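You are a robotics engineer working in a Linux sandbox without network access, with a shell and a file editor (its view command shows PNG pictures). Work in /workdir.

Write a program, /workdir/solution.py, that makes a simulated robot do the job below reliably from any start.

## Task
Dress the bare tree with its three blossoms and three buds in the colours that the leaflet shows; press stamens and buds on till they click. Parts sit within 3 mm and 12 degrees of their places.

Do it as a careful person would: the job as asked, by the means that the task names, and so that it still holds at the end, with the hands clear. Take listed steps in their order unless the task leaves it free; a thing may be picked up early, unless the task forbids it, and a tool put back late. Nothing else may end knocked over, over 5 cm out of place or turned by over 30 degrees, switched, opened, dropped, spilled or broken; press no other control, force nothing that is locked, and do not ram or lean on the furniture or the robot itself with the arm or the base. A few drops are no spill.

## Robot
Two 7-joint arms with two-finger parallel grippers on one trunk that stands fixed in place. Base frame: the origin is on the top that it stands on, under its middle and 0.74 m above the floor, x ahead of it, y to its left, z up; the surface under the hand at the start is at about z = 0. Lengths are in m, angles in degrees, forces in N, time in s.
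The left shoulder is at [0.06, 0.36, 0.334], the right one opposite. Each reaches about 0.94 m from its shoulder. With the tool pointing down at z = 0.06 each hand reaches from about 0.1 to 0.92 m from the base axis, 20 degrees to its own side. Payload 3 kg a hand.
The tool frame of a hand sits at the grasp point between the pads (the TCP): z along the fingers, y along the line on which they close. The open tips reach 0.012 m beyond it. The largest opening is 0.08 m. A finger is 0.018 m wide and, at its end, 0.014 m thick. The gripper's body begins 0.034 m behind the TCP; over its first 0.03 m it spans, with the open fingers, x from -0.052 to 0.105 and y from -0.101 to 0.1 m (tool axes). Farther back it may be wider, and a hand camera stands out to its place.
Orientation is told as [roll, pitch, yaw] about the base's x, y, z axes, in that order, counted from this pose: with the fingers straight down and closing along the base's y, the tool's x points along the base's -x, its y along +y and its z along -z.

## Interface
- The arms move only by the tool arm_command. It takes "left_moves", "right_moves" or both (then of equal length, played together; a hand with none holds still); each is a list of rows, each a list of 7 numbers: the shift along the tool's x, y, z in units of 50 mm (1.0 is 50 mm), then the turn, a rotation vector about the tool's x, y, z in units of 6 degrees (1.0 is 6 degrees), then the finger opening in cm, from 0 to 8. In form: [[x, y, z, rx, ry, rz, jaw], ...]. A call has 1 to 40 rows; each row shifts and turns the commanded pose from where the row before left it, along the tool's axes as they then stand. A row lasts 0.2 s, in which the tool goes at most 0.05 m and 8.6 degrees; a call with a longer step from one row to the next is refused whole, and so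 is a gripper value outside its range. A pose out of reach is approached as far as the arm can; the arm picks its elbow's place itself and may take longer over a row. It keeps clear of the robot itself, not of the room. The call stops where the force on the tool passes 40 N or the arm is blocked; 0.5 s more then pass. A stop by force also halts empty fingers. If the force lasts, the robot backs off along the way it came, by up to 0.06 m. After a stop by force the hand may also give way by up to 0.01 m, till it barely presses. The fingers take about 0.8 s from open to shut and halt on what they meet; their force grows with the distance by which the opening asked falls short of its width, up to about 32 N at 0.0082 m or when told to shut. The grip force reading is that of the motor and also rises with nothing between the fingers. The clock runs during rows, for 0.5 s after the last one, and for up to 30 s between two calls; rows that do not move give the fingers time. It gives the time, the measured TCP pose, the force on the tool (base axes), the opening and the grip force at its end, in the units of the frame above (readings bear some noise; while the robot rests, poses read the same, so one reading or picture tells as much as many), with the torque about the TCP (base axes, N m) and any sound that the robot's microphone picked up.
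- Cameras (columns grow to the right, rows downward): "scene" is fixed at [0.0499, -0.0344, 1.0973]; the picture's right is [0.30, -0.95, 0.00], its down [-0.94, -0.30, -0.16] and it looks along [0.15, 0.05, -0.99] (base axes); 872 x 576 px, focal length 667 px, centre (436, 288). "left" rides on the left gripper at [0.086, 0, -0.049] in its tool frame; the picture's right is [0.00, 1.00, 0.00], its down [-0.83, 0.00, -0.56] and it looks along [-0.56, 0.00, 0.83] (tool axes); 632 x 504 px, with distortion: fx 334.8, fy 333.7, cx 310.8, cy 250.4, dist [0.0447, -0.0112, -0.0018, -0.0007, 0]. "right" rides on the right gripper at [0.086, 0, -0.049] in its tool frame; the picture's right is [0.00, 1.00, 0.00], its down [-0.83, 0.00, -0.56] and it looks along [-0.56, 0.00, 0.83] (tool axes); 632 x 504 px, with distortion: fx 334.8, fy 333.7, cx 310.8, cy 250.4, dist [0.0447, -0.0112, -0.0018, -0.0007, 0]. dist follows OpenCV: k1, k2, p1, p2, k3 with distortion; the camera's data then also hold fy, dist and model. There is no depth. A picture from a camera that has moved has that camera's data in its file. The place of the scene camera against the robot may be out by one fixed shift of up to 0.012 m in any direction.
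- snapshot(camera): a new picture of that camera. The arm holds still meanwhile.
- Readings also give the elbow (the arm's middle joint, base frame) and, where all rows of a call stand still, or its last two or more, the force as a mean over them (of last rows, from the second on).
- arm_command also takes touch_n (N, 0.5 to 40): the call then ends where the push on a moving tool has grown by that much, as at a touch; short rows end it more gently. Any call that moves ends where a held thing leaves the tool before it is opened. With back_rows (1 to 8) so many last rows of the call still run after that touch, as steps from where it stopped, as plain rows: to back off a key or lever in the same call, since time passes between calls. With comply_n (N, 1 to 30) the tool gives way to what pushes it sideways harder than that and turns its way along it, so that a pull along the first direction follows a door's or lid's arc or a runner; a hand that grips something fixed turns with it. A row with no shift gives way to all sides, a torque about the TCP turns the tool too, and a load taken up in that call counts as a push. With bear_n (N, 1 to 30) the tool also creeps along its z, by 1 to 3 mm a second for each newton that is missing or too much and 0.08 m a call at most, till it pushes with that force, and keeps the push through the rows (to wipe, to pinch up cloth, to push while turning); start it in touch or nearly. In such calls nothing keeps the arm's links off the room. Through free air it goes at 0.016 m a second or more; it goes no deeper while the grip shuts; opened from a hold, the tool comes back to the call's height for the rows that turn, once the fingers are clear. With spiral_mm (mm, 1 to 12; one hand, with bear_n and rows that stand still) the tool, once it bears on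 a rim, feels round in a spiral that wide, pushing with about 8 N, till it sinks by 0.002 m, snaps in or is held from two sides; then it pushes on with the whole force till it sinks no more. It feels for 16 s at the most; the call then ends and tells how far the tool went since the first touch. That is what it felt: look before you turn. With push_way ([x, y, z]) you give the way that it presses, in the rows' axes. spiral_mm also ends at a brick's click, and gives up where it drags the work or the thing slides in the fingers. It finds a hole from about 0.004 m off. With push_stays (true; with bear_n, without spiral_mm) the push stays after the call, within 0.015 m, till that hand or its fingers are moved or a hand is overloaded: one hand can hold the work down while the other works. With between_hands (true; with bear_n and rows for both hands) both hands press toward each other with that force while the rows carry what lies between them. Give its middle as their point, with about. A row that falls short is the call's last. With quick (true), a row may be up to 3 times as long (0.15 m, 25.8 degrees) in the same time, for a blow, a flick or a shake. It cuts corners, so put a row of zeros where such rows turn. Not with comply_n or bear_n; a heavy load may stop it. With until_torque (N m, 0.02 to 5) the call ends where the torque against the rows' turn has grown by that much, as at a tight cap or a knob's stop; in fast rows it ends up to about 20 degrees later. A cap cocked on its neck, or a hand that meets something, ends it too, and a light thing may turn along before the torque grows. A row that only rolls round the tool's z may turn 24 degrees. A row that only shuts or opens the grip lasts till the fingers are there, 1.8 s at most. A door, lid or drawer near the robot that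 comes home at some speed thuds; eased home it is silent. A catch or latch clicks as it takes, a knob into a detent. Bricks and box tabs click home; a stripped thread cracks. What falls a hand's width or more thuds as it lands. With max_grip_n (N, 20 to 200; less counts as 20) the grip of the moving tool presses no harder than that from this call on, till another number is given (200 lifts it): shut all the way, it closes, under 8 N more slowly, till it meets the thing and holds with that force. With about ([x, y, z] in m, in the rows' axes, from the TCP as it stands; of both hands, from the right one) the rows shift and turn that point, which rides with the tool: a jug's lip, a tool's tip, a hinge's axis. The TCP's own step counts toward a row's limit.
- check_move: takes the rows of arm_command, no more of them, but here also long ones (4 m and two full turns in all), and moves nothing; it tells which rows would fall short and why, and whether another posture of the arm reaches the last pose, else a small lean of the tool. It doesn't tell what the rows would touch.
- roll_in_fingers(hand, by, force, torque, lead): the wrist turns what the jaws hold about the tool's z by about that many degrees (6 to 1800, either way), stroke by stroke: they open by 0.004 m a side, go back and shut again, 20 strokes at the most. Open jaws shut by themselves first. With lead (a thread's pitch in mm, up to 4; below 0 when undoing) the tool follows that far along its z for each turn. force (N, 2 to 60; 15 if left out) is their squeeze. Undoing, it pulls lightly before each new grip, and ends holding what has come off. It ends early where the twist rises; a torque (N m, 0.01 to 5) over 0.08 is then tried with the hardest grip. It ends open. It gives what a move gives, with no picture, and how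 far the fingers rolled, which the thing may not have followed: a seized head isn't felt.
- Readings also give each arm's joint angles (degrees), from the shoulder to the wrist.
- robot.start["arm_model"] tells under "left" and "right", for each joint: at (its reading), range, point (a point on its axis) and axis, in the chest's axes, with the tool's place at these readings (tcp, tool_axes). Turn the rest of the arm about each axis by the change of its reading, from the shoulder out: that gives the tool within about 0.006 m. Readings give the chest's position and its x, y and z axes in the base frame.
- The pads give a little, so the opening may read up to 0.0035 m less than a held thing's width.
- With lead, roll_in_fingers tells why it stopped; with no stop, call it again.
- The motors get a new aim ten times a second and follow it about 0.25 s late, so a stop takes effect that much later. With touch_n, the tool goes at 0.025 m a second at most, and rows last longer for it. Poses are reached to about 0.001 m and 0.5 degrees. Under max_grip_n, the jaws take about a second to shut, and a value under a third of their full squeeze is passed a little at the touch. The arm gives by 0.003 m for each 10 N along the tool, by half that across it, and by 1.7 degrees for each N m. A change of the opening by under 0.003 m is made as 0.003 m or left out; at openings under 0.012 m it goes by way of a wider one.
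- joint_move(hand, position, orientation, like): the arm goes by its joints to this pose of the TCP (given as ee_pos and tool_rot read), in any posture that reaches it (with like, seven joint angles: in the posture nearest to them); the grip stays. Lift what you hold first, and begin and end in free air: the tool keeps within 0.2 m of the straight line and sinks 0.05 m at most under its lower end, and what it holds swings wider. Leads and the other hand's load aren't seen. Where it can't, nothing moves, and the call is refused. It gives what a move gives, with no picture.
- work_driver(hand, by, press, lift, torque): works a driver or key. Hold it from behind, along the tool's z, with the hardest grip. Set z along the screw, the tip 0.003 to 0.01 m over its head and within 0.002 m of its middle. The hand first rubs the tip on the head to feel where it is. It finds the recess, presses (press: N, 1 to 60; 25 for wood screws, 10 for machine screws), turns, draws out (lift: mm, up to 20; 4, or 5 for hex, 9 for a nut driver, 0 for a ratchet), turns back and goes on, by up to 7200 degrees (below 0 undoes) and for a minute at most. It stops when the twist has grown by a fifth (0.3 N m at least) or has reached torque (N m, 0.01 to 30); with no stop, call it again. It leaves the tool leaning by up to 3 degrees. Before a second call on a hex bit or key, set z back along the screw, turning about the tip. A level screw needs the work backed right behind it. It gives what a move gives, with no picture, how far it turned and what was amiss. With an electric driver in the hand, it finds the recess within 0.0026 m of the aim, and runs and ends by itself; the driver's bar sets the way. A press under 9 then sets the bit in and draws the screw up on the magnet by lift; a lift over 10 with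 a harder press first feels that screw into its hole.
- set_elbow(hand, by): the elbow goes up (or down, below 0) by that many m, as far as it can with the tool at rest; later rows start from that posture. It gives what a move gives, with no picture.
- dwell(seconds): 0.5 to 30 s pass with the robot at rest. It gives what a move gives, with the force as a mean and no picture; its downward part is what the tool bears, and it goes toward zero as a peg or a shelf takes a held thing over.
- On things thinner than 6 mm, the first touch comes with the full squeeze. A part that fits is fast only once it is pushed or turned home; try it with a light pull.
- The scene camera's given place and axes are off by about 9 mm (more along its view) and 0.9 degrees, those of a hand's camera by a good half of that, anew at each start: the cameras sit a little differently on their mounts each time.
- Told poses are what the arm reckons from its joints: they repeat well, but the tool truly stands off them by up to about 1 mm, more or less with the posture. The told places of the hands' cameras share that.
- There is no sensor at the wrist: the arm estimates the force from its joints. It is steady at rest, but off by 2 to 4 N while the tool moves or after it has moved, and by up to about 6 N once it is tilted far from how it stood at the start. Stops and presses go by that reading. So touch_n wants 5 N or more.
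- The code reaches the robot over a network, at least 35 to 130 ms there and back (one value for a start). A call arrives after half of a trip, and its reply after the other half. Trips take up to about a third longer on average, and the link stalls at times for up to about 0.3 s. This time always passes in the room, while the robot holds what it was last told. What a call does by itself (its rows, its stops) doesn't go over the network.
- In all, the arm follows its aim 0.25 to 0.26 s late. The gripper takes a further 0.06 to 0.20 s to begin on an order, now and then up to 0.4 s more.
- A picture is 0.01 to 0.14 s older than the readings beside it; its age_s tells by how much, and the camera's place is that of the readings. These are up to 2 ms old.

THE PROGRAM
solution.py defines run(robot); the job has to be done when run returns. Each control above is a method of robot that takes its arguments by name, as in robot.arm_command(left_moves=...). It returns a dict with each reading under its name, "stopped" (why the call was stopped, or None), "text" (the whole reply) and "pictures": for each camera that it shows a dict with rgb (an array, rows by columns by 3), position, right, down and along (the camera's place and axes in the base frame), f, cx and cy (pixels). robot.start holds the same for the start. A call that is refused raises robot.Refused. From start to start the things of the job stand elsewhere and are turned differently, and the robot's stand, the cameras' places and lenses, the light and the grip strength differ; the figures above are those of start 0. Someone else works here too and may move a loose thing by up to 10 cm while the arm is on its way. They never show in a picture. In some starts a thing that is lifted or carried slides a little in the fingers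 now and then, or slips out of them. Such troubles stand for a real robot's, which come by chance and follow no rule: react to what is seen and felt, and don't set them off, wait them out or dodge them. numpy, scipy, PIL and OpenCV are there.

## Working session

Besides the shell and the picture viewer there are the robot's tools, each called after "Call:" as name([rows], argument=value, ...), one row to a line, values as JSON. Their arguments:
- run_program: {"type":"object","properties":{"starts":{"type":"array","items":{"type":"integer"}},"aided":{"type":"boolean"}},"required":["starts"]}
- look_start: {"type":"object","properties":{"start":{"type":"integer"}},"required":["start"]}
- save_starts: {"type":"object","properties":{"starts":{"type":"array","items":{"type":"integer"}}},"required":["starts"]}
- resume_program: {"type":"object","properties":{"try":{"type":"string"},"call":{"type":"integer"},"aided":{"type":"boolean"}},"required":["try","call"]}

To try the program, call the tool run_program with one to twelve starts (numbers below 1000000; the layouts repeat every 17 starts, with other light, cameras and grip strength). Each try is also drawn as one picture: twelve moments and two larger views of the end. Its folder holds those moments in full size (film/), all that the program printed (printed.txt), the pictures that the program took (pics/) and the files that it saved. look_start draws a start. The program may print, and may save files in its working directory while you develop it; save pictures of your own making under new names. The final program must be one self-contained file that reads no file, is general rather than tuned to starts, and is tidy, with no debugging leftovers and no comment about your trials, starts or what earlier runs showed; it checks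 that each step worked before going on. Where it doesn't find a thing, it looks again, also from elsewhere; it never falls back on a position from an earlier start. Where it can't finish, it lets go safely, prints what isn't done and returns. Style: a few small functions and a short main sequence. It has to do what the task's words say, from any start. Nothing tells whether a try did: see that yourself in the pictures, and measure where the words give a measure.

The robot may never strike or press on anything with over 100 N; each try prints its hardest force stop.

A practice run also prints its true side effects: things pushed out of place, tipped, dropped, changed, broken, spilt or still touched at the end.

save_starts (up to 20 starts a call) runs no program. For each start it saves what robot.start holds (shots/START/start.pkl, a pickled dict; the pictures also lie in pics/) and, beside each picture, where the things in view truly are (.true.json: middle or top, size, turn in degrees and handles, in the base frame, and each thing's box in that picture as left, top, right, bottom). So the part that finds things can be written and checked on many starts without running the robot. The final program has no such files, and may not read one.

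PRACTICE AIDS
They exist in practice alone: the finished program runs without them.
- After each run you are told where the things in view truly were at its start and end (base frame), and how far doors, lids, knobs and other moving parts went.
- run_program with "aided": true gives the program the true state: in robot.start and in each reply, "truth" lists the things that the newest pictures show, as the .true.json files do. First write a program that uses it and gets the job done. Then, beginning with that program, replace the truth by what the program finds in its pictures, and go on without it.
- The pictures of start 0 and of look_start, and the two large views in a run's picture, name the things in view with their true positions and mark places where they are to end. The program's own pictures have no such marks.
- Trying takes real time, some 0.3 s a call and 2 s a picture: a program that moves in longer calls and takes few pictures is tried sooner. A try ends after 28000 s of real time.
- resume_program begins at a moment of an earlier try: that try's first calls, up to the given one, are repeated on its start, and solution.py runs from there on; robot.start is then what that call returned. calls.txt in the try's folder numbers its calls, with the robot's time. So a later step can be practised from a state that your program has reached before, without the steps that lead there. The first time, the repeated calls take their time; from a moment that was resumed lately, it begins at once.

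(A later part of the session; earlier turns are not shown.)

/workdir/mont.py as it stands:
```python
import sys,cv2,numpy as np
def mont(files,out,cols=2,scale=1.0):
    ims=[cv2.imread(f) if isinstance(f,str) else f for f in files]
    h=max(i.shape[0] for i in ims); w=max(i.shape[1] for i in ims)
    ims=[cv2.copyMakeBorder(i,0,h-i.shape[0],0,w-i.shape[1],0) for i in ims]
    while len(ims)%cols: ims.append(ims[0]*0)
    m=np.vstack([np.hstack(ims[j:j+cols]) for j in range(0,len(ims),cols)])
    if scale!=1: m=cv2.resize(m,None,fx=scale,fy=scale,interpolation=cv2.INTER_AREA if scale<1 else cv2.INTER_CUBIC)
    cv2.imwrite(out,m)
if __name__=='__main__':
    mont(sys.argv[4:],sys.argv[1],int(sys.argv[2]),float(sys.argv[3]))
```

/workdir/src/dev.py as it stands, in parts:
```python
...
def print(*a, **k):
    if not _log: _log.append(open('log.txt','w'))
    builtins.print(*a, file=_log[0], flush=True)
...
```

```bash
cd /workdir && cat src/d_parts.py src/e_world.py
```

```text
# ---------------------------------------------------------------- parts

@dataclass(frozen=True)
class Kind:
    """A sort of part: its (radius, height) profile and the heights at which it is gripped, standing or lying."""
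    name: str
    family: str
    profile: tuple
    hold: float
    side_hold: float

    @property
    def radius(self):
        return max(radius for radius, _ in self.profile)

    @property
    def height(self):
        return self.profile[-1][1]

    @property
    def body(self):
        return turned_body(self.profile)


LARGE = Kind('large ring', 'ring', ((0.010, 0), (0.021, 0.005), (0.028, 0.014), (0.028, 0.018)), 0.019, 0.017)
SMALL = Kind('small ring', 'ring', ((0.008, 0), (0.015, 0.004), (0.0195, 0.011), (0.0195, 0.015)), 0.018, 0.014)
STAMEN = Kind('stamen', 'stamen', ((0.0069, 0), (0.0068, 0.0218)), 0.021, 0.016)
BUD = Kind('bud', 'bud', ((0.0074, 0), (0.0096, 0.004), (0.0104, 0.008), (0.0106, 0.016), (0.0083, 0.024),
                          (0.0021, 0.0307)), 0.018, 0.017)
HUB_HEIGHT = 0.0082
HUB_TOP = turned_body([(0.0078, HUB_HEIGHT)])


@dataclass(eq=False)
class Part:
    """A part whose pose has its origin in the middle of its base."""
    kind: Kind
    colour: str
    pose: Pose
    sure: bool = False

    @property
    def middle(self):
        return self.pose.at([0, 0, self.kind.height / 2])

    @property
    def tilt(self):
        return angle(self.pose.axis, UP)

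    def __str__(self):
        return f'{self.colour} {self.kind.name}'


def standing(kind, middle, axis=UP):
    return Pose(middle - axis * kind.height / 2, frame_along(axis))


def limeness(rgb):
    """Naught for wood, board and paper; above it for hubs and stamens, below it for pink and red."""
    red, blue = tints(rgb)
    return -blue - 1.5 * red


def petal_colour(colours):
    red, blue = tints(np.median(colours.reshape(-1, 3), 0))
    return 'white' if red < 0.35 else 'pink' if blue > 0.13 * red else 'red'


def circle(pose, radius, count=40):
    around = np.arange(count) * 2 * np.pi / count
    return pose.outer(radius * np.c_[np.cos(around), np.sin(around), np.zeros(count)])


def petal_reach(picture, top, radius, slack):
    """How far the petals reach all round the z axis of `top`, sought about the given radius."""
    inside, near, far = (picture.project(circle(top, r)) for r in (radius - slack - 0.002, radius, radius + 0.001))
    petal = np.log(np.median(lookup(picture.rgb, inside[None])[0], 0) + 6)

    def likeness(rgb):
        change = np.log(rgb + 6) - petal
        return -abs(change.mean(-1)) - 4 * change.std(-1)

    scale = length(far - near) / 0.001
    return radius + edges(picture, likeness, near, unit(far - near), slack * scale.mean())[0] / scale


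def ring_at(picture, hub):
    """The ring round a hub that is seen at this place."""
    facing = Pose(hub, frame_along(unit(picture.camera.p - hub)))
    reach = np.percentile(petal_reach(picture, facing, 0.023, 0.008), 65)
    colour = petal_colour(picture.sample(circle(facing, 0.0125)[None]))
    return Part(LARGE if reach > 0.0232 else SMALL, colour, Pose(hub - HUB_HEIGHT * UP, np.eye(3)))


def sightings(picture, rest):
    """The parts in a picture, roughly placed; `rest` tells where a ray meets a loose part."""
    rgb = cv2.GaussianBlur(picture.rgb, (0, 0), 0.8)
    (red, blue), lime = tints(rgb), limeness(rgb)
    yellow = (blue < -0.55) & (red > 0) & (lime > 0.25)
    pale = (lime > 0.14) & ~cv2.dilate(np.uint8(yellow | (red < -0.2)), np.ones((5, 5))).astype(bool)
    hubs, parts = [], []
    for mark, mask in (('hub', cv2.medianBlur(np.uint8(pale), 3)), ('yellow', yellow), ('rosy', lime < -0.7)):
        for hull in blobs(mask, 30, 3):
            place = rest(picture, middle_of(hull)) if in_plain_view(picture, hull[:, 0]).all() else None
            if place is None:
                continue
            rays = unit(picture.bearings(hull))
            size = length(place - picture.camera.p) * length(rays[:, None] - rays).max()
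            if mark == 'hub' and 0.010 < size < 0.026 and cv2.contourArea(hull) > 0.04 * cv2.arcLength(hull, True) ** 2:
                hubs.append(middle_of(hull))
                parts.append(ring_at(picture, place))
            elif mark == 'yellow' and 0.011 < size < 0.05:
                parts.append(Part(STAMEN, 'yellow', standing(STAMEN, place)))
            elif mark == 'rosy' and 0.015 < size < 0.07 and all(cv2.pointPolygonTest(hull, hub, True) < -2 for hub in hubs):
                colour = petal_colour(lookup(rgb, (hull + middle_of(hull)) / 2))
                kind = BUD if size < 0.032 and colour == 'pink' else SMALL if size < 0.047 else LARGE
                parts += [Part(kind, colour, standing(kind, place))] if colour != 'white' else []
    return parts


def hubness(rgb):
    return np.clip(limeness(rgb), 0, 0.25) + 0.5 * np.log(rgb[..., 1] + 30)


def yellowness(rgb):
    return (rgb[..., 0] - rgb[..., 2]) / (rgb[..., 0].mean(1, keepdims=True) + 20)


def budness(rgb):
    """Pink or green, with the seam between the two closed up."""
    return cv2.morphologyEx(np.clip(abs(limeness(rgb)), 0, 1.2), cv2.MORPH_CLOSE, np.ones((1, 9)))


LOOKS = {'ring': (hubness, 0.08), 'stamen': (yellowness, 0.12), 'bud': (budness, 0.25)}


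def fit_part(pictures, kind, pivot, starts, spread, **options):
    """The best fit from some first guesses at the part's pose; `spread` counts in the pivot's frame."""
    body = HUB_TOP if kind.family == 'ring' else kind.body
    fits = []
    for start in starts:
        inner = pivot.inverse @ start
        pose, support = fit_outline(pictures, [inner.outer(body)], *LOOKS[kind.family], pivot, spread, **options)
        fits.append((pose @ inner, support))
    return max(fits, key=lambda fit: fit[1])


def beads(pictures, pose):
    """How orange the rim of a stamen is at the end that the pose takes for its top."""
    rim = circle(pose @ Pose(0.021 * UP, np.eye(3)), 0.0058)
    return sum(np.sort(tints(picture.sample(rim[None])[0])[0])[-14:].mean() for picture in pictures)


def crossing(pictures, places):
    """The point nearest to the rays from the cameras through these places, and its distance from them."""
    eyes = np.array([picture.camera.p for picture in pictures])
    rays = unit(np.array(places) - eyes)
    across = np.eye(3) - rays[:, :, None] * rays[:, None]
    point = np.linalg.solve(across.sum(0), np.einsum('kij,kj->i', across, eyes))
    return point, length(np.einsum('kij,kj->ki', across, point - eyes)).max()


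def measure(pictures, seen):
    """The exact pose of a part from its sightings in some pictures, or None if they do not agree."""
    kind, ring = seen[0].kind, seen[0].kind.family == 'ring'
    mark = HUB_HEIGHT if ring else kind.height / 2
    point, miss = crossing(pictures, [part.pose.at(mark * UP) for part in seen])
    leans = [(0, 0)] + [(lean, way) for lean in ((40,) if ring else (90,)) for way in range(0, 360, 60 if ring else 30)]
    frames = [turn(UP, way) @ turn([0, 1, 0], lean) for lean, way in leans + ([] if ring else [(180, 0)])]
    starts = [Pose(point - mark * R[:, 2], R) for R in frames]
    pose, support = fit_part(pictures, kind, Pose(point, np.eye(3)), starts, [0.005] * 3 + [30] * 3)
    if kind is STAMEN:
        ends = [pose, pose @ Pose(kind.height * UP, turn([1, 0, 0], 180))]
        pose = max(ends, key=lambda end: beads(pictures, end))
    print('measure', kind.name, round(miss*1000,1), round(support,2))
    if miss > 0.006 or support < 0.5:
        return None
    return Part(kind, seen[0].colour, pose, True)

# ---------------------------------------------------------------- room to move

def spheres(radius, *values):
    places = table(*values)
    return np.c_[places, np.full(len(places), radius)]


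HAND = np.concatenate([
    spheres(0.010, [-0.016, 0, 0.016], span(0.092, 0.0115), [-0.044]),
    spheres(0.032, [0], span(0.072, 0.024), [-0.075]),
    spheres(0.006, [-0.046], span(0.039, 0.013), [-0.051, -0.066, -0.084]),
    spheres(0.018, [0.096], [-0.008, 0.008], [-0.057, -0.07]),
    spheres(0.018, [0.05, 0.072], [0], [-0.078]),
    spheres(0.052, [0], [0], [-0.125, -0.165, -0.205])])
FINGER = np.concatenate([
    spheres(0.0005, span(0.0085, 0.0085), [0.0005, 0.007, 0.0135], [0.0115, 0.003, -0.006]),
    spheres(0.002, span(0.009, 0.009), [0.004, 0.013, 0.024], [-0.015, -0.026])])


def hand_spheres(jaw, load=None):
    """Spheres (x, y, z, radius) in the tool's frame that stand for the hand and what it holds."""
    finger = FINGER + [0, jaw / 2, 0, 0]
    carried = load.pose.outer(load.kind.body[::4]) if load else np.zeros((0, 3))
    return np.concatenate([HAND, finger, finger * [1, -1, 1, 1], np.c_[carried, np.full(len(carried), 0.0005)]])


@dataclass
class Solid:
    """A box of these half sizes, widened in its x and y by a radius."""
    pose: Pose
    half: tuple
    radius: float = 0.0

    def distance(self, points):
        out = np.maximum(abs(self.pose.inner(points)) - self.half, 0)
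        return np.hypot(np.maximum(np.hypot(out[..., 0], out[..., 1]) - self.radius, 0), out[..., 2])


def rod(start, end, radius):
    start, end = np.asarray(start), np.asarray(end)
    return Solid(Pose((start + end) / 2, frame_along(unit(end - start))), (0, 0, length(end - start) / 2), radius)


def block(pose, low, high):
    return Solid(pose @ Pose(np.add(low, high) / 2, np.eye(3)), np.subtract(high, low) / 2)


def part_solid(part, margin=0.002):
    kind = part.kind
    if part.sure:
        return rod(part.pose.at([0, 0, -margin]), part.pose.at([0, 0, kind.height + margin]), kind.radius + margin)
    return rod(part.middle - 0.014 * UP, part.middle + 0.014 * UP, max(kind.radius, kind.height / 2) + 0.005)


def gaps(solids, places, radii):
    """For each row of spheres, the least distance from the solids; 0.03 stands for plenty."""
    middles = places.mean(1)
    reach = (length(places - middles[:, None]) + radii).max(1) + 0.03
    least = np.full(len(places), 0.03)
    for solid in solids:
        near = np.flatnonzero(solid.distance(middles) < reach)
        if len(near):
            least[near] = np.minimum(least[near], (solid.distance(places[near]) - radii).min(1))
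    return least


def hand_gaps(solids, tools, hand):
    return gaps(solids, tools.outer(hand[:, :3]), hand[:, 3])


def link_gaps(solids, points):
    """The same for the links between an arm's elbow and its wrist's last joint."""
    share = np.linspace(0, 1, 7)[:, None]
    links = [points[:, None, a] * (1 - share) + points[:, None, b] * share for a, b in ((3, 5), (5, 6))]
    return gaps(solids, np.concatenate(links, 1), 0.065)


SEATS = np.array([(-0.022, 0.092, 0.067), (-0.036, 0.004, 0.081), (-0.030, -0.084, 0.061),
                  (0.044, 0.058, 0.097), (0.040, -0.034, 0.109), (0.040, -0.108, 0.089)])
PEGS = [(0.0024, 0.026)] * 3 + [(0.0033, 0.009)] * 3
ORIGIN = Pose(np.zeros(3), np.eye(3))


class World:
    """What is known of the table. `mounted` holds parts with their poses in the pot's frame."""

    def __init__(self, arms):
        self.arms, self.loose, self.mounted = arms, [], []
        self.pot = self.board = self.panel = None
        self.seats = {arm: SEATS for arm in arms}
        self.chance = np.random.default_rng(0)

    def floor(self):
        board = [block(self.board, -BOARD_HALF - 0.02 * UP, BOARD_HALF)] if self.board else []
        return [block(ORIGIN, [-2, -2, -1], [2, 2, 0])] + board

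    def level(self, place):
        """The height of the table, the board or the gravel at a place."""
        for pose, half in ((self.pot, GRAVEL_HALF), (self.board, BOARD_HALF)):
            if np.all(abs(pose.inner(place))[:2] < half[:2]):
                return pose.p[2]
        return 0.0

    def leaflet(self):
        return block(self.panel @ Pose(np.zeros(3), PAGE), [-0.09, -0.088, -0.2], [0.245, 0.34, 0.004])

    def tree(self):
        solids = [block(self.pot, [-0.065, -0.128, -0.05], [0.065, 0.128, -0.002])]
        for seat, (radius, height) in zip(self.pot.outer(SEATS), PEGS):
            solids += [rod(self.pot.at([0, 0, 0.015]), seat - 0.022 * UP, 0.014),
                       rod(seat - 0.03 * UP, seat - 0.004 * UP, 0.032)]
        return solids

    def dressing(self, but=None):
        """The pegs and what is on them."""
        solids = [rod(seat, seat + (height + 0.003) * UP, radius + 0.004)
                  for k, (seat, (radius, height)) in enumerate(zip(self.pot.outer(SEATS), PEGS)) if k != but]
        return solids + [part_solid(replace(part, pose=self.pot @ part.pose)) for k, part in self.mounted if k != but]

    def robot(self, arm):
        """The posts that the robot stands on, and the arm that rests."""
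        solids = [rod([0, 0, 0], [0, 0, 0.14], 0.08), rod([0, 0, 0], [-0.05, 0, 1.0], 0.06)]
        for other in self.arms:
            foot = other.chain.shoulder * [1, 1, 0]
            solids += [rod(foot, foot + 0.42 * UP, 0.085), block(Pose(foot, np.eye(3)), [-0.16, -0.1, 0], [0.03, 0.1, 0.1])]
            if other is not arm:
                points = other.chain.forward(other.joints[None])[0][0]
                solids += [rod(points[a], points[b], 0.11) for a, b in ((1, 3), (3, 5))]
                solids.append(block(other.pose, [-0.12, -0.12, -0.3], [0.13, 0.12, 0.03]))
        return solids

    def obstacles(self, arm, but=None):
        """All but the floor; `but` is a loose part or the number of a peg to leave out."""
        solids = self.robot(arm) + [part_solid(part) for part in self.loose if part is not but]
        solids += self.tree() + self.dressing(but) if self.pot else [block(ORIGIN, [0.1, -1, 0], [1, 1, 0.2])]
        solids.append(self.leaflet() if self.panel else block(ORIGIN, [0.54, -1, 0], [1, 1, 0.27]))
        back, side = self.board.p[:2] + [0.37, -0.65] if self.board else (0.68, -0.56)
        return solids + [block(ORIGIN, [back, -2, 0], [2, 2, 2]), block(ORIGIN, [-2, -2, 0], [2, side, 2])]

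    def rest(self, picture, pixel):
        """Where a loose part seen at this pixel would lie, or None where none can be seen."""
        place = picture.on_level(pixel, self.pot.p[2] + 0.009)[0]
        for _ in range(2):
            place = picture.on_level(pixel, self.level(place) + 0.009)[0]
        off = place - self.board.p
        ray = np.linspace(place + 0.004 * UP, picture.camera.p, 80)
        dressed = [part_solid(replace(part, pose=self.pot @ part.pose), 0.008) for _, part in self.mounted]
        hidden = any(solid.distance(ray).min() == 0 for solid in [self.leaflet(), *dressed])
        return place if place[0] > -0.1 and off[0] < 0.39 and -0.68 < off[1] < 0.6 and not hidden else None


def reachable(world, arm, legs, jaw, load=None, but=None):
    """For options that each pass through the poses of `legs`, a list of stacks.

    Gives the least gap to the obstacles, below naught for an option that will not do, and the
    joint angles at the first pose.
    """
    obstacles, floor, hand = world.obstacles(arm, but), world.floor(), hand_spheres(jaw, load)
    room, joints = np.full(len(legs[0].p), 0.03), np.zeros((len(legs[0].p), 7))
    for tools in legs[::-1]:
        alive = np.flatnonzero(room > 0)
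        grounded = hand_gaps(floor, tools[alive], hand_spheres(jaw)) < 0.0005
        room[alive] = np.minimum(room[alive], np.where(grounded, -1, hand_gaps(obstacles, tools[alive], hand)))
    alive, angles = np.flatnonzero(room > 0), None
    for k, tools in enumerate(legs if len(alive) else []):
        angles, reached = arm.chain.solve(tools[alive], angles)
        clear = link_gaps(obstacles + floor, arm.chain.forward(angles)[0])
        room[alive] = np.minimum(room[alive], np.where(reached, clear, -1))
        joints[alive] = angles if k == 0 else joints[alive]
    return room, joints


def waypoints(arm, ends):
    """Poses above and between the two ends of a way, with their joint angles."""
    poses = [Pose(np.array([x, y * arm.side, 0.42]), attitude(0)) for x, y in ((0.42, 0.4), (0.45, 0.1))]
    for end, height in itertools.product(ends, (0.12, 0.18, 0.25, 0.33, 0.42)):
        out = (end.p - arm.chain.shoulder) * [1, 1, 0]
        place = end.p * [1, 1, 0] + unit(out) * max(0.34 - length(out), 0) + height * UP
        poses += [Pose(place, end.R)] if height > end.p[2] else []
    joints, reached = arm.chain.solve(stack(poses))
    return stack(poses)[reached], joints[reached]


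def travel(world, arm, goal, joints):
    """Take the hand to a pose by the shortest way through waypoints that touches nothing."""
    solids, hand = world.obstacles(arm) + world.floor(), hand_spheres(max(arm.jaw, arm.width), arm.load)
    poses, angles = waypoints(arm, [arm.pose, goal])
    angles, last = np.vstack([angles, arm.joints, joints]), len(angles) + 1

    @functools.cache
    def clear(a, b):
        path = np.linspace(angles[a], angles[b], 8 + int(abs(angles[a] - angles[b]).sum() / 4))
        points, _, tools = arm.chain.forward(path)
        room = np.minimum(hand_gaps(solids, tools, hand), link_gaps(solids, points))
        near_end = [room[k] - 0.002 + 0.1 * length(tools.p - tools.p[k]) for k in (0, -1)]
        return (room >= np.minimum(np.min(near_end, 0), 0.012)).all() and (b == last or room[-1] > 0.012)

    routes = [(last - 1, *way, last) for count in range(3) for way in itertools.permutations(range(last - 1), count)]
    for route in sorted(routes, key=lambda way: length(np.diff(angles[list(way)], axis=0)).sum() + 10 * len(way)):
        if all(clear(a, b) for a, b in zip(route, route[1:])):
            if not all(arm.swing(goal if k == last else poses[k], angles[k]) for k in route[1:]):
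                raise Trouble(f'the {arm.name} arm stopped on its way')
            return
    raise Trouble(f'the {arm.name} arm finds no free way')
```

```bash
cd /workdir && cat src/f_look.py src/dev.py exp4.py lib.py
```

```text
# ---------------------------------------------------------------- looking

SURVEY = (((0.40, 0.34), 0, 34), ((0.2, 0.41), 5, 50), ((0.36, 0.10), 0, 34), ((0.13, 0.17), -25, 56))
SHIFTS = ((0, 0), (0.06, -0.08), (0.03, 0.08))
GRAVEL_VIEWS = (((0, 0), -65, 0), ((0, 0), 0, 0), ((0, 0), 65, 0), ((0.04, -0.07), 0, 25), ((0.04, 0.07), 0, 25),
                ((-0.02, 0), 0, -18))


def visit(world, arm, pose):
    """Go to a pose if it is free and in reach; tells whether the hand is there."""
    room, joints = reachable(world, arm, [stack([pose])], arm.jaw, arm.load)
    if room[0] > 0:
        travel(world, arm, pose, joints[0])
    return room[0] > 0


def parking(arm):
    return Pose(np.array([0.42, 0.4 * arm.side, 0.45]), attitude(0))


def park(world, arm):
    if not arm.arrived(parking(arm)):
        travel(world, arm, parking(arm), arm.chain.solve(stack([parking(arm)]))[0][0])


def make_way(world, arm):
    """Park the other arm, so that this one has the table to itself."""
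    for other in world.arms:
        if other is not arm:
            park(world, other)


def survey(world, shift=(0, 0)):
    """Pictures of the whole table from high above, each with the arm that took it."""
    shots = []
    for arm in world.arms:
        make_way(world, arm)
        for (x, y), yaw, pitch in SURVEY:
            target = np.array([x + shift[0], y * arm.side + shift[1], 0])
            if visit(world, arm, aimed_at(target, 0.41, attitude(yaw * arm.side, pitch))):
                shots.append((arm, arm.snap()))
    return shots


def developed(shots, only=None):
    return [arm.develop(shot) for arm, shot in shots if only in (None, arm)]


def find_tree(world):
    """Find pot and board, looking from elsewhere if need be; gives the pictures taken."""
    shots = []
    for shift in SHIFTS:
        shots += survey(world, shift)
        world.pot = find_pot(developed(shots))
        if world.pot:
            world.board = find_board(developed(shots), world.pot)
            for arm in world.arms:
                arm.gains = grey_balance(developed(shots, arm), world.board)
            return shots
    raise Trouble('the tree is not to be seen')


def peg_bodies(peg):
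    radius, height = PEGS[peg]
    return [turned_body([(radius, 0.002), (radius, height - 0.001), (radius - 0.0008, height)]),
            turned_body([(0.0039, -0.011), (0.0082, 0)])]


def study_tree(world, arm):
    """Calibrate this arm's camera on the gravel, and measure the pot and the pegs with it."""
    make_way(world, arm)
    facing, pictures = heading(world.pot.p - arm.chain.shoulder) / 2, []
    for (x, y), yaw, pitch in GRAVEL_VIEWS:
        if visit(world, arm, Pose(world.pot.p + [x, y, 0.175], attitude(yaw + facing * (pitch <= 0), pitch))):
            pictures.append(arm.look())
    arm.mount, level = calibrate(pictures, world.pot)
    world.pot, support = fit_pot(pictures, Pose(np.r_[world.pot.p[:2], level], world.pot.R))
    fits = [fit_outline(pictures, peg_bodies(peg), greenness, 0.15, world.pot.moved(np.r_[seat, 0, 0, 0]),
                        [0.003] * 3 + [0] * 3, (5, 3, 2, 1.5)) for peg, seat in enumerate(SEATS)]
    print('tree', arm.name, arm.mount, world.pot.p, heading(world.pot.R[:,0]), support, [round(s,2) for _, s in fits])
    if support < 0.3 or min(support for _, support in fits) < 0.15:
        raise Trouble('the pegs are not where the pot says')
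    return pictures, np.array([pose.p for pose, _ in fits])


def viewpoints(world, arm, target):
    """Free poses from which this hand's camera sees the target, with their joints and how poor they are."""
    yaw, pitch, distance = table(range(0, 360, 30), (5, 20, 35, 50, 65), (0.17, 0.23, 0.32)).T
    tools = aimed_at(target, distance, attitude(yaw, pitch))
    room, joints = reachable(world, arm, [tools], 0.08)
    sight = np.linspace(target + 0.015 * UP, tools.at(CAMERA_AT), 24, axis=1)
    free = gaps(world.tree() + world.dressing() + world.robot(arm) + [world.leaflet()], sight, 0.0)
    good = (room > 0.012) & (free > 0.002)
    return tools[good], joints[good], (1000 * distance + 5000 * (0.03 - free) + abs(pitch - 35))[good]


def look_twice(world, arm, target):
    """Two pictures of a place from different sides."""
    tools, joints, poor = viewpoints(world, arm, target)
    rays = tools.R @ CAMERA_LOOKS
    apart = angle(rays[:, None], rays)
    cost = (poor + 0.5 * length(joints - arm.joints))[:, None] + poor + 0.5 * length(joints[:, None] - joints)
    cost = cost + 10 * np.maximum(40 - apart, 0) + world.chance.uniform(0, 30, cost.shape)
    if not (apart > 20).any():
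        raise Trouble(f'the {arm.name} hand cannot look there')
    pictures = []
    for k in np.unravel_index(np.argmin(np.where(apart > 20, cost, np.inf)), cost.shape):
        travel(world, arm, tools[k], joints[k])
        pictures.append(arm.look())
    return pictures



import pickle, time
np.set_printoptions(suppress=True, precision=4, linewidth=200)
import builtins
_log=[]
def print(*a, **k):
    if not _log: _log.append(open('log.txt','w'))
    builtins.print(*a, file=_log[0], flush=True)
class Spy:
    def __init__(s, robot):
        s.r = robot; s.start = robot.start; s.Refused = robot.Refused; s.D = []; s.n = 0; s.last = robot.start; s.tag=''; s.truth=robot.start.get('truth')
    def __getattr__(s, name):
        f = getattr(s.r, name)
        def call(**kw):
            try: o = f(**kw)
            except s.Refused as e:
                s.n += 1; print(f'   [{s.n}] REFUSED', name, str(e)[:200], {k: np.round(v, 3).tolist() if k != 'hand' else v for k, v in kw.items() if 'moves' not in k}); raise
            s.n += 1
            if name == 'snapshot':
                h = kw['camera']; s.truth = o.get('truth')
                s.D.append(dict(n=s.n, h=h, pic=o['pictures'][h], truth=o.get('truth'), tag=s.tag, state={k: v for k, v in s.last.items() if k not in ('pictures', 'text', 'truth', 'arm_model')}))
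            elif 't' in o:
                s.last = o
                h = kw.get('hand') or ('left' if 'left_moves' in kw else 'right')
                extra = ''
                if name == 'joint_move':
                    extra = f"err {np.linalg.norm(np.array(o[h+'_ee_pos'])-kw['position'])*1000:.1f} dq {np.abs(np.array(o[h+'_joint angles'])-kw['like']).max():.1f} J {np.round(o[h+'_joint angles']).astype(int).tolist()}"
                print(f"   [{s.n}] t={o['t']} {name[:5]} {h} {o[h+'_ee_pos']} {o[h+'_tool_rot']} F{o[h+'_ft_force']} w={o[h+'_width']} {extra} {(o['stopped'] or '')[:90]} {'HEARD '+str(o['heard']) if 'heard' in o else ''}")
            return o
        return call
    def save(s): pickle.dump(s.D, open('D.pkl', 'wb'))
def run(robot):
    robot=Spy(robot); state=dict(robot.start)
    world=World([Arm(robot,n,state) for n in('left','right')])
    try:
        for a in world.arms: a.glide(a.aim.shifted(UP*(0.40-a.aim.p[2])),0.04)
        robot.tag='survey'; shots=find_tree(world)
        robot.tag='cal'
        PP=[p for a in world.arms[::-1] for p in study_tree(world,a)[0]]
        world.board=find_board(developed(shots),world.pot); world.panel=find_panel(developed(shots)+PP,world.pot)
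        for p in developed(shots):
            for s in sightings(p,world.rest):
                if all(length(s.middle-o.middle)>0.025 or s.kind.family!=o.kind.family for o in world.loose): world.loose.append(s)
        for i,part in enumerate(sorted(world.loose,key=lambda p:-p.middle[1])):
            a=world.arms[int(part.middle[1]<0)]; make_way(world,a); robot.tag=f'part{i}'
            try: P=look_twice(world,a,part.middle)
            except Trouble as e: print('TROUBLE',part,part.middle,e); continue
            seen=[min([s for s in sightings(p,world.rest) if s.kind.family==part.kind.family],key=lambda s:length(s.middle-part.middle),default=None) for p in P]
            m=measure(P,seen) if all(seen) else None
            print('PART',part,part.middle,m,m and (m.middle,m.tilt))
    finally:
        robot.save(); pickle.dump(dict(m={a.name:(a.mount,a.gains) for a in world.arms},**{k:(getattr(world,k).p,getattr(world,k).R) for k in('pot','board','panel')}),open('cal.pkl','wb'))
import glob,pickle,os
src=''.join(open(f).read()+'\n' for f in sorted(glob.glob('src/[a-z]_*.py')))
exec(compile(src,'all_src','exec'))
open('tmp/all_src.py','w').write(src)
from mont import mont
np.set_printoptions(suppress=True, precision=4, linewidth=200)
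def runs(pat='runs/00[89]*'):
    for f in sorted(glob.glob(pat+'/D.pkl')):
        D=pickle.load(open(f,'rb')); s=int(f.split('start')[1].split('/')[0])
        yield s,D
LAY=pickle.load(open('tmp/layouts.pkl','rb'))
def draw(p,pose,bodies,half=40,scale=3,col=(255,255,0),centre=None):
    uv=p.project(pose.p if centre is None else centre); M=np.array([[scale,0,scale*(half-uv[0])],[0,scale,scale*(half-uv[1])]])
    im=cv2.warpAffine(np.clip(p.rgb[...,::-1]*1.3,0,255).astype(np.uint8),M,(2*half*scale,)*2,flags=cv2.INTER_CUBIC)
    for b in bodies:
        pts,_=outline(p,pose.outer(b))
        for q in p.project(pts)@M[:,:2].T+M[:,2]:
            x,y=np.round(q).astype(int)
            if 0<=x<len(im) and 0<=y<len(im): im[y,x]=col
    return im
C=pickle.load(open('tmp/C.pkl','rb')); W=pickle.load(open('tmp/W.pkl','rb'))
def pic(s,d): return Picture(d['pic'],C[s,d['h']][0],W[s]['g'][d['h']])
def scatter(groups,lim,size=700):
    im=np.full((size,size,3),255,np.uint8)
    P=lambda x,y:(int((x-lim[0])/(lim[1]-lim[0])*size),int((lim[3]-y)/(lim[3]-lim[2])*size))
    for v in np.arange(-3,3,0.1 if lim[1]-lim[0]<1.6 else 0.5):
        cv2.line(im,P(v,-9),P(v,9),(225,)*3); cv2.line(im,P(-9,v),P(9,v),(225,)*3)
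        cv2.putText(im,f'{v:.1f}',(P(v,0)[0],size-3),0,0.35,(0,0,0)); cv2.putText(im,f'{v:.1f}',(0,P(0,v)[1]),0,0.35,(0,0,0))
    for pts,col,r in groups:
        for x,y in pts: cv2.circle(im,P(x,y),r,col,-1)
    return im
class FakeRobot:
    def __init__(s,n): s.start=pickle.load(open(f'shots/{n%17}/start.pkl','rb'))
def fake_world(s):
    r=FakeRobot(s); st=dict(r.start); w=World([Arm(r,n,st) for n in('left','right')])
    T=LAY[s%17]
    if s in W: w.pot=Pose(*C[s,'left'][1:]); w.board=Pose(*W[s]['board']); w.panel=Pose(*W[s]['panel'])
    return w
KIND={'large petal ring':LARGE,'small petal ring':SMALL,'stamen':STAMEN,'flower bud':BUD}
def closeups(pat='runs/01[12]*'):
    for f in sorted(glob.glob(pat+'/cal.pkl')):
        c=pickle.load(open(f,'rb')); D=pickle.load(open(f.replace('cal.pkl','D.pkl'),'rb')); s=int(f.split('start')[1].split('/')[0])
        w=fake_world(s)
        for k in('pot','board','panel'): setattr(w,k,Pose(*c[k]))
        for tag in sorted({d['tag'] for d in D if d['tag'].startswith('part')}):
            dd=[d for d in D if d['tag']==tag]
            if len(dd)<2: continue
            P=[Picture(d['pic'],*c['m'][d['h']]) for d in dd]
            aim=P[0].on_level(P[0].middle,0.015)[0]
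            t=min([t for d in dd for t in d['truth'] if t['name'] in KIND],key=lambda t:length(aim-t['centre']))
            yield s,w,P,t
def true_axis(t): return turn(UP,t['yaw'])@turn([1,0,0],t['tilt'])@UP
```

View /workdir/start0/pics/000_scene.png

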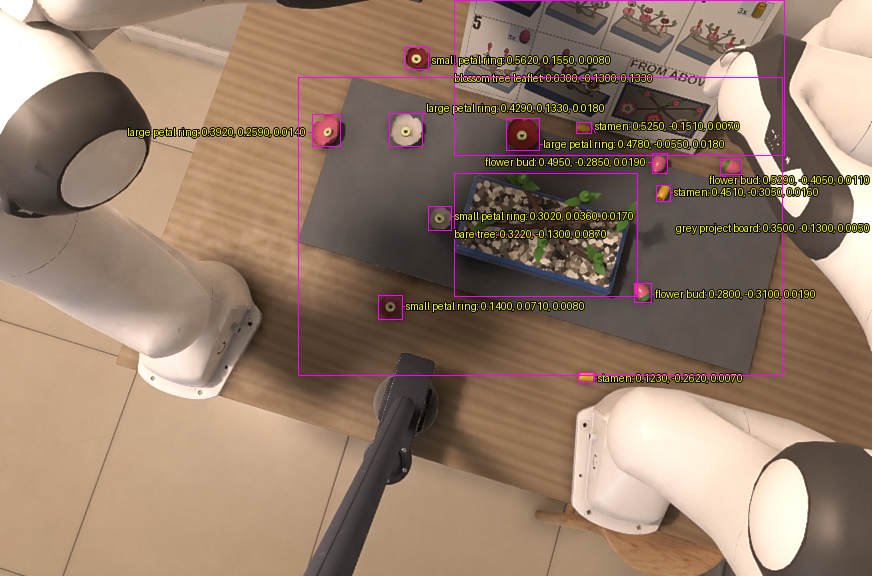

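```bash
cd /workdir && ls runs runs/012* | head -60; ls start0/pics; python - <<'E'
import pickle,numpy as np
L=pickle.load(open('tmp/layouts.pkl','rb'))
print(type(L))
for t in L[0]: print(t)
E
```

```text
runs:
002_start1
003_start0
004_start0
005_start0
006_start0
007_start0
008_start17
008_start23
009_start103
009_start121
009_start139
009_start157
009_start175
009_start194
009_start212
009_start230
009_start248
010_start21
011_start21
012_start27
012_start31
012_start37
012_start40
012_start43
013_start21

runs/012_start27:
D.pkl
cal.pkl
calls.txt
film
film.png
log.txt
pics
printed.txt
solution.py

runs/012_start31:
D.pkl
cal.pkl
calls.txt
film
film.png
log.txt
pics
printed.txt
solution.py

runs/012_start37:
D.pkl
cal.pkl
calls.txt
film
film.png
log.txt
pics
printed.txt
solution.py

000_left.json
000_left.png
000_right.json
000_right.png
000_scene.json
000_scene.png
<class 'dict'>
{'name': 'large petal ring', 'centre': [0.392, 0.259, 0.014], 'size': [0.056, 0.056, 0.018], 'yaw': 5.0, 'tilt': 31, 'foot_top_z': [-0.009, 0.038], 'box': [312, 114, 340, 146]}
{'name': 'small petal ring', 'centre': [0.302, 0.036, 0.017], 'size': [0.039, 0.039, 0.015], 'yaw': 83.0, 'tilt': 0, 'foot_top_z': [0.009, 0.024], 'box': [428, 206, 451, 230]}
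{'name': 'large petal ring', 'centre': [0.478, -0.055, 0.018], 'size': [0.056, 0.056, 0.018], 'yaw': 115.0, 'tilt': 0, 'foot_top_z': [0.009, 0.027], 'box': [506, 118, 539, 150]}
{'name': 'small petal ring', 'centre': [0.14, 0.071, 0.008], 'size': [0.039, 0.039, 0.015], 'yaw': 23.0, 'tilt': 0, 'foot_top_z': [0.0, 0.015], 'box': [378, 295, 402, 319]}
{'name': 'large petal ring', 'centre': [0.429, 0.133, 0.018], 'size': [0.056, 0.056, 0.018], 'yaw': 166.0, 'tilt': 0, 'foot_top_z': [0.009, 0.027], 'box': [389, 113, 422, 146]}
{'name': 'small petal ring', 'centre': [0.562, 0.155, 0.008], 'size': [0.039, 0.039, 0.015], 'yaw': 114.0, 'tilt': 0, 'foot_top_z': [0.0, 0.015], 'box': [405, 47, 428, 69]}
{'name': 'stamen', 'centre': [0.123, -0.262, 0.007], 'size': [0.014, 0.014, 0.022], 'yaw': 11.0, 'tilt': 90, 'foot_top_z': [-0.001, 0.015], 'box': [578, 372, 594, 382]}
{'name': 'flower bud', 'centre': [0.529, -0.405, 0.011], 'size': [0.021, 0.021, 0.031], 'yaw': -162.0, 'tilt': 90, 'foot_top_z': [0.0, 0.021], 'box': [720, 159, 741, 174]}
{'name': 'stamen', 'centre': [0.451, -0.305, 0.016], 'size': [0.014, 0.014, 0.022], 'yaw': -102.0, 'tilt': 90, 'foot_top_z': [0.007, 0.024], 'box': [656, 185, 670, 201]}
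{'name': 'flower bud', 'centre': [0.495, -0.285, 0.019], 'size': [0.021, 0.021, 0.031], 'yaw': -97.0, 'tilt': 90, 'foot_top_z': [0.006, 0.032], 'box': [652, 153, 667, 173]}
{'name': 'stamen', 'centre': [0.525, -0.151, 0.007], 'size': [0.014, 0.014, 0.022], 'yaw': 2.0, 'tilt': 90, 'foot_top_z': [-0.003, 0.017], 'box': [576, 122, 591, 133]}
{'name': 'flower bud', 'centre': [0.28, -0.31, 0.019], 'size': [0.021, 0.021, 0.031], 'yaw': 138.0, 'tilt': 90, 'foot_top_z': [0.006, 0.032], 'box': [634, 283, 651, 302]}
{'name': 'blossom tree leaflet', 'centre': [0.63, -0.13, 0.133], 'size': [0.42, 0.193, 0.265], 'yaw': -90.0, 'tilt': 0, 'foot_top_z': [0.0, 0.265], 'box': [454, 0, 784, 155]}
{'name': 'bare tree', 'centre': [0.322, -0.13, 0.087], 'size': [0.26, 0.134, 0.155], 'yaw': -90.0, 'tilt': 0, 'foot_top_z': [0.009, 0.164], 'box': [454, 173, 637, 296]}
{'name': 'grey project board', 'centre': [0.35, -0.13, 0.005], 'size': [0.76, 0.3, 0.009], 'yaw': -90.0, 'tilt': 0, 'foot_top_z': [0.0, 0.009], 'box': [298, 77, 782, 375]}
```

```bash
cd /workdir && python - <<'E'
import pickle,numpy as np
L=pickle.load(open('tmp/layouts.pkl','rb'))
for s in range(17):
    tr=[t for t in L[s] if t['name']=='bare tree'][0]
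    print(s,'tree',tr['centre'][:2],' | '.join(f"{t['name'][0].upper() if t['name'][0]!='s' else t['name'][:2]} {t['centre'][0]:.2f},{t['centre'][1]:.2f},{t['tilt']}" for t in sorted(L[s],key=lambda t:t['name']) if t['name'] in('large petal ring','small petal ring','stamen','flower bud')))
E
cat exp3.py | head -90
```

```text
0 tree [0.322, -0.13] F 0.53,-0.41,90 | F 0.49,-0.28,90 | F 0.28,-0.31,90 | L 0.39,0.26,31 | L 0.48,-0.06,0 | L 0.43,0.13,0 | sm 0.30,0.04,0 | sm 0.14,0.07,0 | sm 0.56,0.15,0 | st 0.12,-0.26,90 | st 0.45,-0.30,90 | st 0.53,-0.15,90
1 tree [0.322, 0.02] F 0.23,-0.18,90 | F 0.21,-0.04,90 | F 0.17,-0.28,90 | L 0.31,0.25,0 | L 0.48,0.21,0 | L 0.22,0.28,0 | sm 0.48,0.34,0 | sm 0.29,0.44,0 | sm 0.09,0.14,0 | st 0.22,-0.08,90 | st 0.44,0.14,90 | st 0.49,-0.00,90
2 tree [0.322, 0.07] F 0.45,-0.08,90 | F 0.18,-0.09,90 | F 0.22,-0.24,90 | L 0.35,0.25,0 | L 0.48,0.10,0 | L 0.17,0.22,0 | sm 0.21,0.40,0 | sm 0.28,0.50,0 | sm 0.62,0.34,0 | st 0.22,-0.29,90 | st 0.47,-0.28,90 | st 0.49,-0.11,90
3 tree [0.322, 0.02] F 0.37,-0.33,90 | F 0.31,-0.20,90 | F 0.47,-0.24,90 | L 0.48,-0.00,0 | L 0.32,0.45,0 | L 0.19,0.18,31 | sm 0.27,0.28,0 | sm 0.58,0.32,0 | sm 0.40,0.27,0 | st 0.34,-0.35,90 | st 0.18,-0.23,180 | st 0.43,0.10,90
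4 tree [0.322, 0.07] F 0.52,-0.05,90 | F 0.21,-0.31,90 | F 0.17,-0.20,90 | L 0.48,0.27,0 | L 0.47,0.16,0 | L 0.19,0.30,32 | sm 0.19,0.21,36 | sm 0.35,0.46,38 | sm 0.28,0.26,0 | st 0.30,-0.29,90 | st 0.19,-0.15,90 | st 0.22,0.01,90
5 tree [0.322, -0.03] F 0.43,-0.12,90 | F 0.27,-0.40,90 | F 0.27,-0.35,90 | L 0.35,0.18,0 | L 0.29,0.41,0 | L 0.17,-0.13,0 | sm 0.24,0.31,0 | sm 0.44,0.08,0 | sm 0.40,0.40,0 | st 0.40,-0.20,90 | st 0.47,-0.29,90 | st 0.38,-0.43,90
6 tree [0.322, 0.07] F 0.21,-0.30,90 | F 0.38,-0.16,90 | F 0.53,-0.22,90 | L 0.32,0.51,0 | L 0.17,0.46,0 | L 0.10,0.23,0 | sm 0.49,0.32,0 | sm 0.42,0.46,27 | sm 0.37,0.36,0 | st 0.49,-0.03,90 | st 0.45,-0.06,90 | st 0.29,-0.30,90
7 tree [0.272, -0.03] F 0.33,-0.30,90 | F 0.37,-0.21,90 | F 0.43,-0.06,90 | L 0.45,0.38,0 | L 0.37,0.15,0 | L 0.19,0.17,0 | sm 0.32,0.32,0 | sm 0.26,0.14,0 | sm 0.22,0.25,0 | st 0.42,-0.21,90 | st 0.13,-0.15,90 | st 0.17,-0.14,90
8 tree [0.322, 0.07] F 0.52,-0.27,90 | F 0.46,-0.31,90 | F 0.42,-0.18,90 | L 0.24,0.51,0 | L 0.27,0.29,0 | L 0.37,0.54,0 | sm 0.21,0.39,0 | sm 0.49,0.09,0 | sm 0.41,0.32,0 | st 0.25,-0.31,90 | st 0.20,-0.14,90 | st 0.44,-0.10,90
9 tree [0.322, -0.03] F 0.33,-0.32,90 | F 0.41,-0.38,90 | F 0.25,-0.25,90 | L 0.48,0.06,0 | L 0.41,0.39,0 | L 0.30,0.16,0 | sm 0.20,0.36,41 | sm 0.19,0.28,27 | sm 0.45,0.19,0 | st 0.47,-0.15,90 | st 0.50,-0.01,90 | st 0.18,-0.12,90
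10 tree [0.322, -0.03] F 0.39,-0.37,90 | F 0.14,-0.22,90 | F 0.22,-0.15,90 | L 0.45,0.41,0 | L 0.59,0.29,0 | L 0.15,0.12,0 | sm 0.06,0.23,0 | sm 0.46,0.04,0 | sm 0.32,0.34,0 | st 0.40,-0.43,90 | st 0.18,-0.09,90 | st 0.32,-0.43,90
11 tree [0.322, -0.03] F 0.42,-0.16,90 | F 0.48,-0.30,90 | F 0.53,-0.36,90 | L 0.14,0.10,0 | L 0.29,0.40,0 | L 0.04,0.20,0 | sm 0.44,0.07,0 | sm 0.38,0.34,0 | sm 0.44,0.15,0 | st 0.27,-0.40,90 | st 0.43,-0.12,90 | st 0.21,-0.34,90
def run(robot):
    robot=Spy(robot); state=dict(robot.start)
    arms=[Arm(robot,n,state) for n in('left','right')]
    def go(a,pose):
        q,ok=a.chain.solve(stack([pose])); print(ok, a.swing(pose,q[0]) if ok[0] else None)
    for a in arms:
        a.glide(a.aim.shifted(UP*(0.40-a.aim.p[2])),0.04)
    park=lambda a:Pose(np.array([0.42,0.40*a.side,0.42]),attitude(0))
    for a in arms[::-1] if arms[1].pose.p[1]<-0.2 else arms: go(a,park(a))
    for a in arms:
        s=a.side; robot.tag='survey'
        for tgt,d,yaw,pitch in (((0.40,0.34*s,0),0.40,0,34),((0.22,0.46*s,0),0.40,25*s,50),((0.36,0.10*s,0),0.40,0,34),((0.13,0.17*s,0),0.42,-25*s,58)):
            go(a,aimed_at(np.array(tgt),d,attitude(yaw,pitch))); a.look()
        go(a,park(a))
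    T=[t for d in robot.D for t in d['truth']]
    leaf=np.array([t for t in T if 'leaflet' in t['name']][0]['centre'])
    pot=np.array([leaf[0]-0.305,0,0]); tr=[t for t in T if 'tree' in t['name'] and 'leaf' not in t['name']]
    pot=np.array(tr[0]['centre'])*[1,1,0] if tr else None
    for a in arms:
        if pot is None: break
        az=heading(pot-a.chain.shoulder); robot.tag='cal'
        go(a,Pose(pot+[0,0,0.33],attitude(az/2)))
        for d,yaw,pitch in (((0,0,0.215),az/2-65,0),((0,0,0.215),az/2,0),((0,0,0.215),az/2+65,0),((0.04,-0.07,0.215),0,25),((0.04,0.07,0.215),0,25),((-0.02,0,0.215),az/2,-18)):
            go(a,Pose(pot+d,attitude(yaw,pitch))); a.look()
        go(a,Pose(pot+[0,0,0.33],attitude(az/2)))
        if a.name=='right':
            robot.tag='leaf'; go(a,aimed_at(leaf*[1,1,0]+[-0.05,-0.13,0.06],0.24,attitude(0,0))); a.look()
            go(a,Pose(pot+[0.1,-0.1,0.35],attitude(0)))
        go(a,park(a))
    robot.save()Traceback (most recent call last):
  File "<stdin>", line 4, in <module>
IndexError: list index out of range
```

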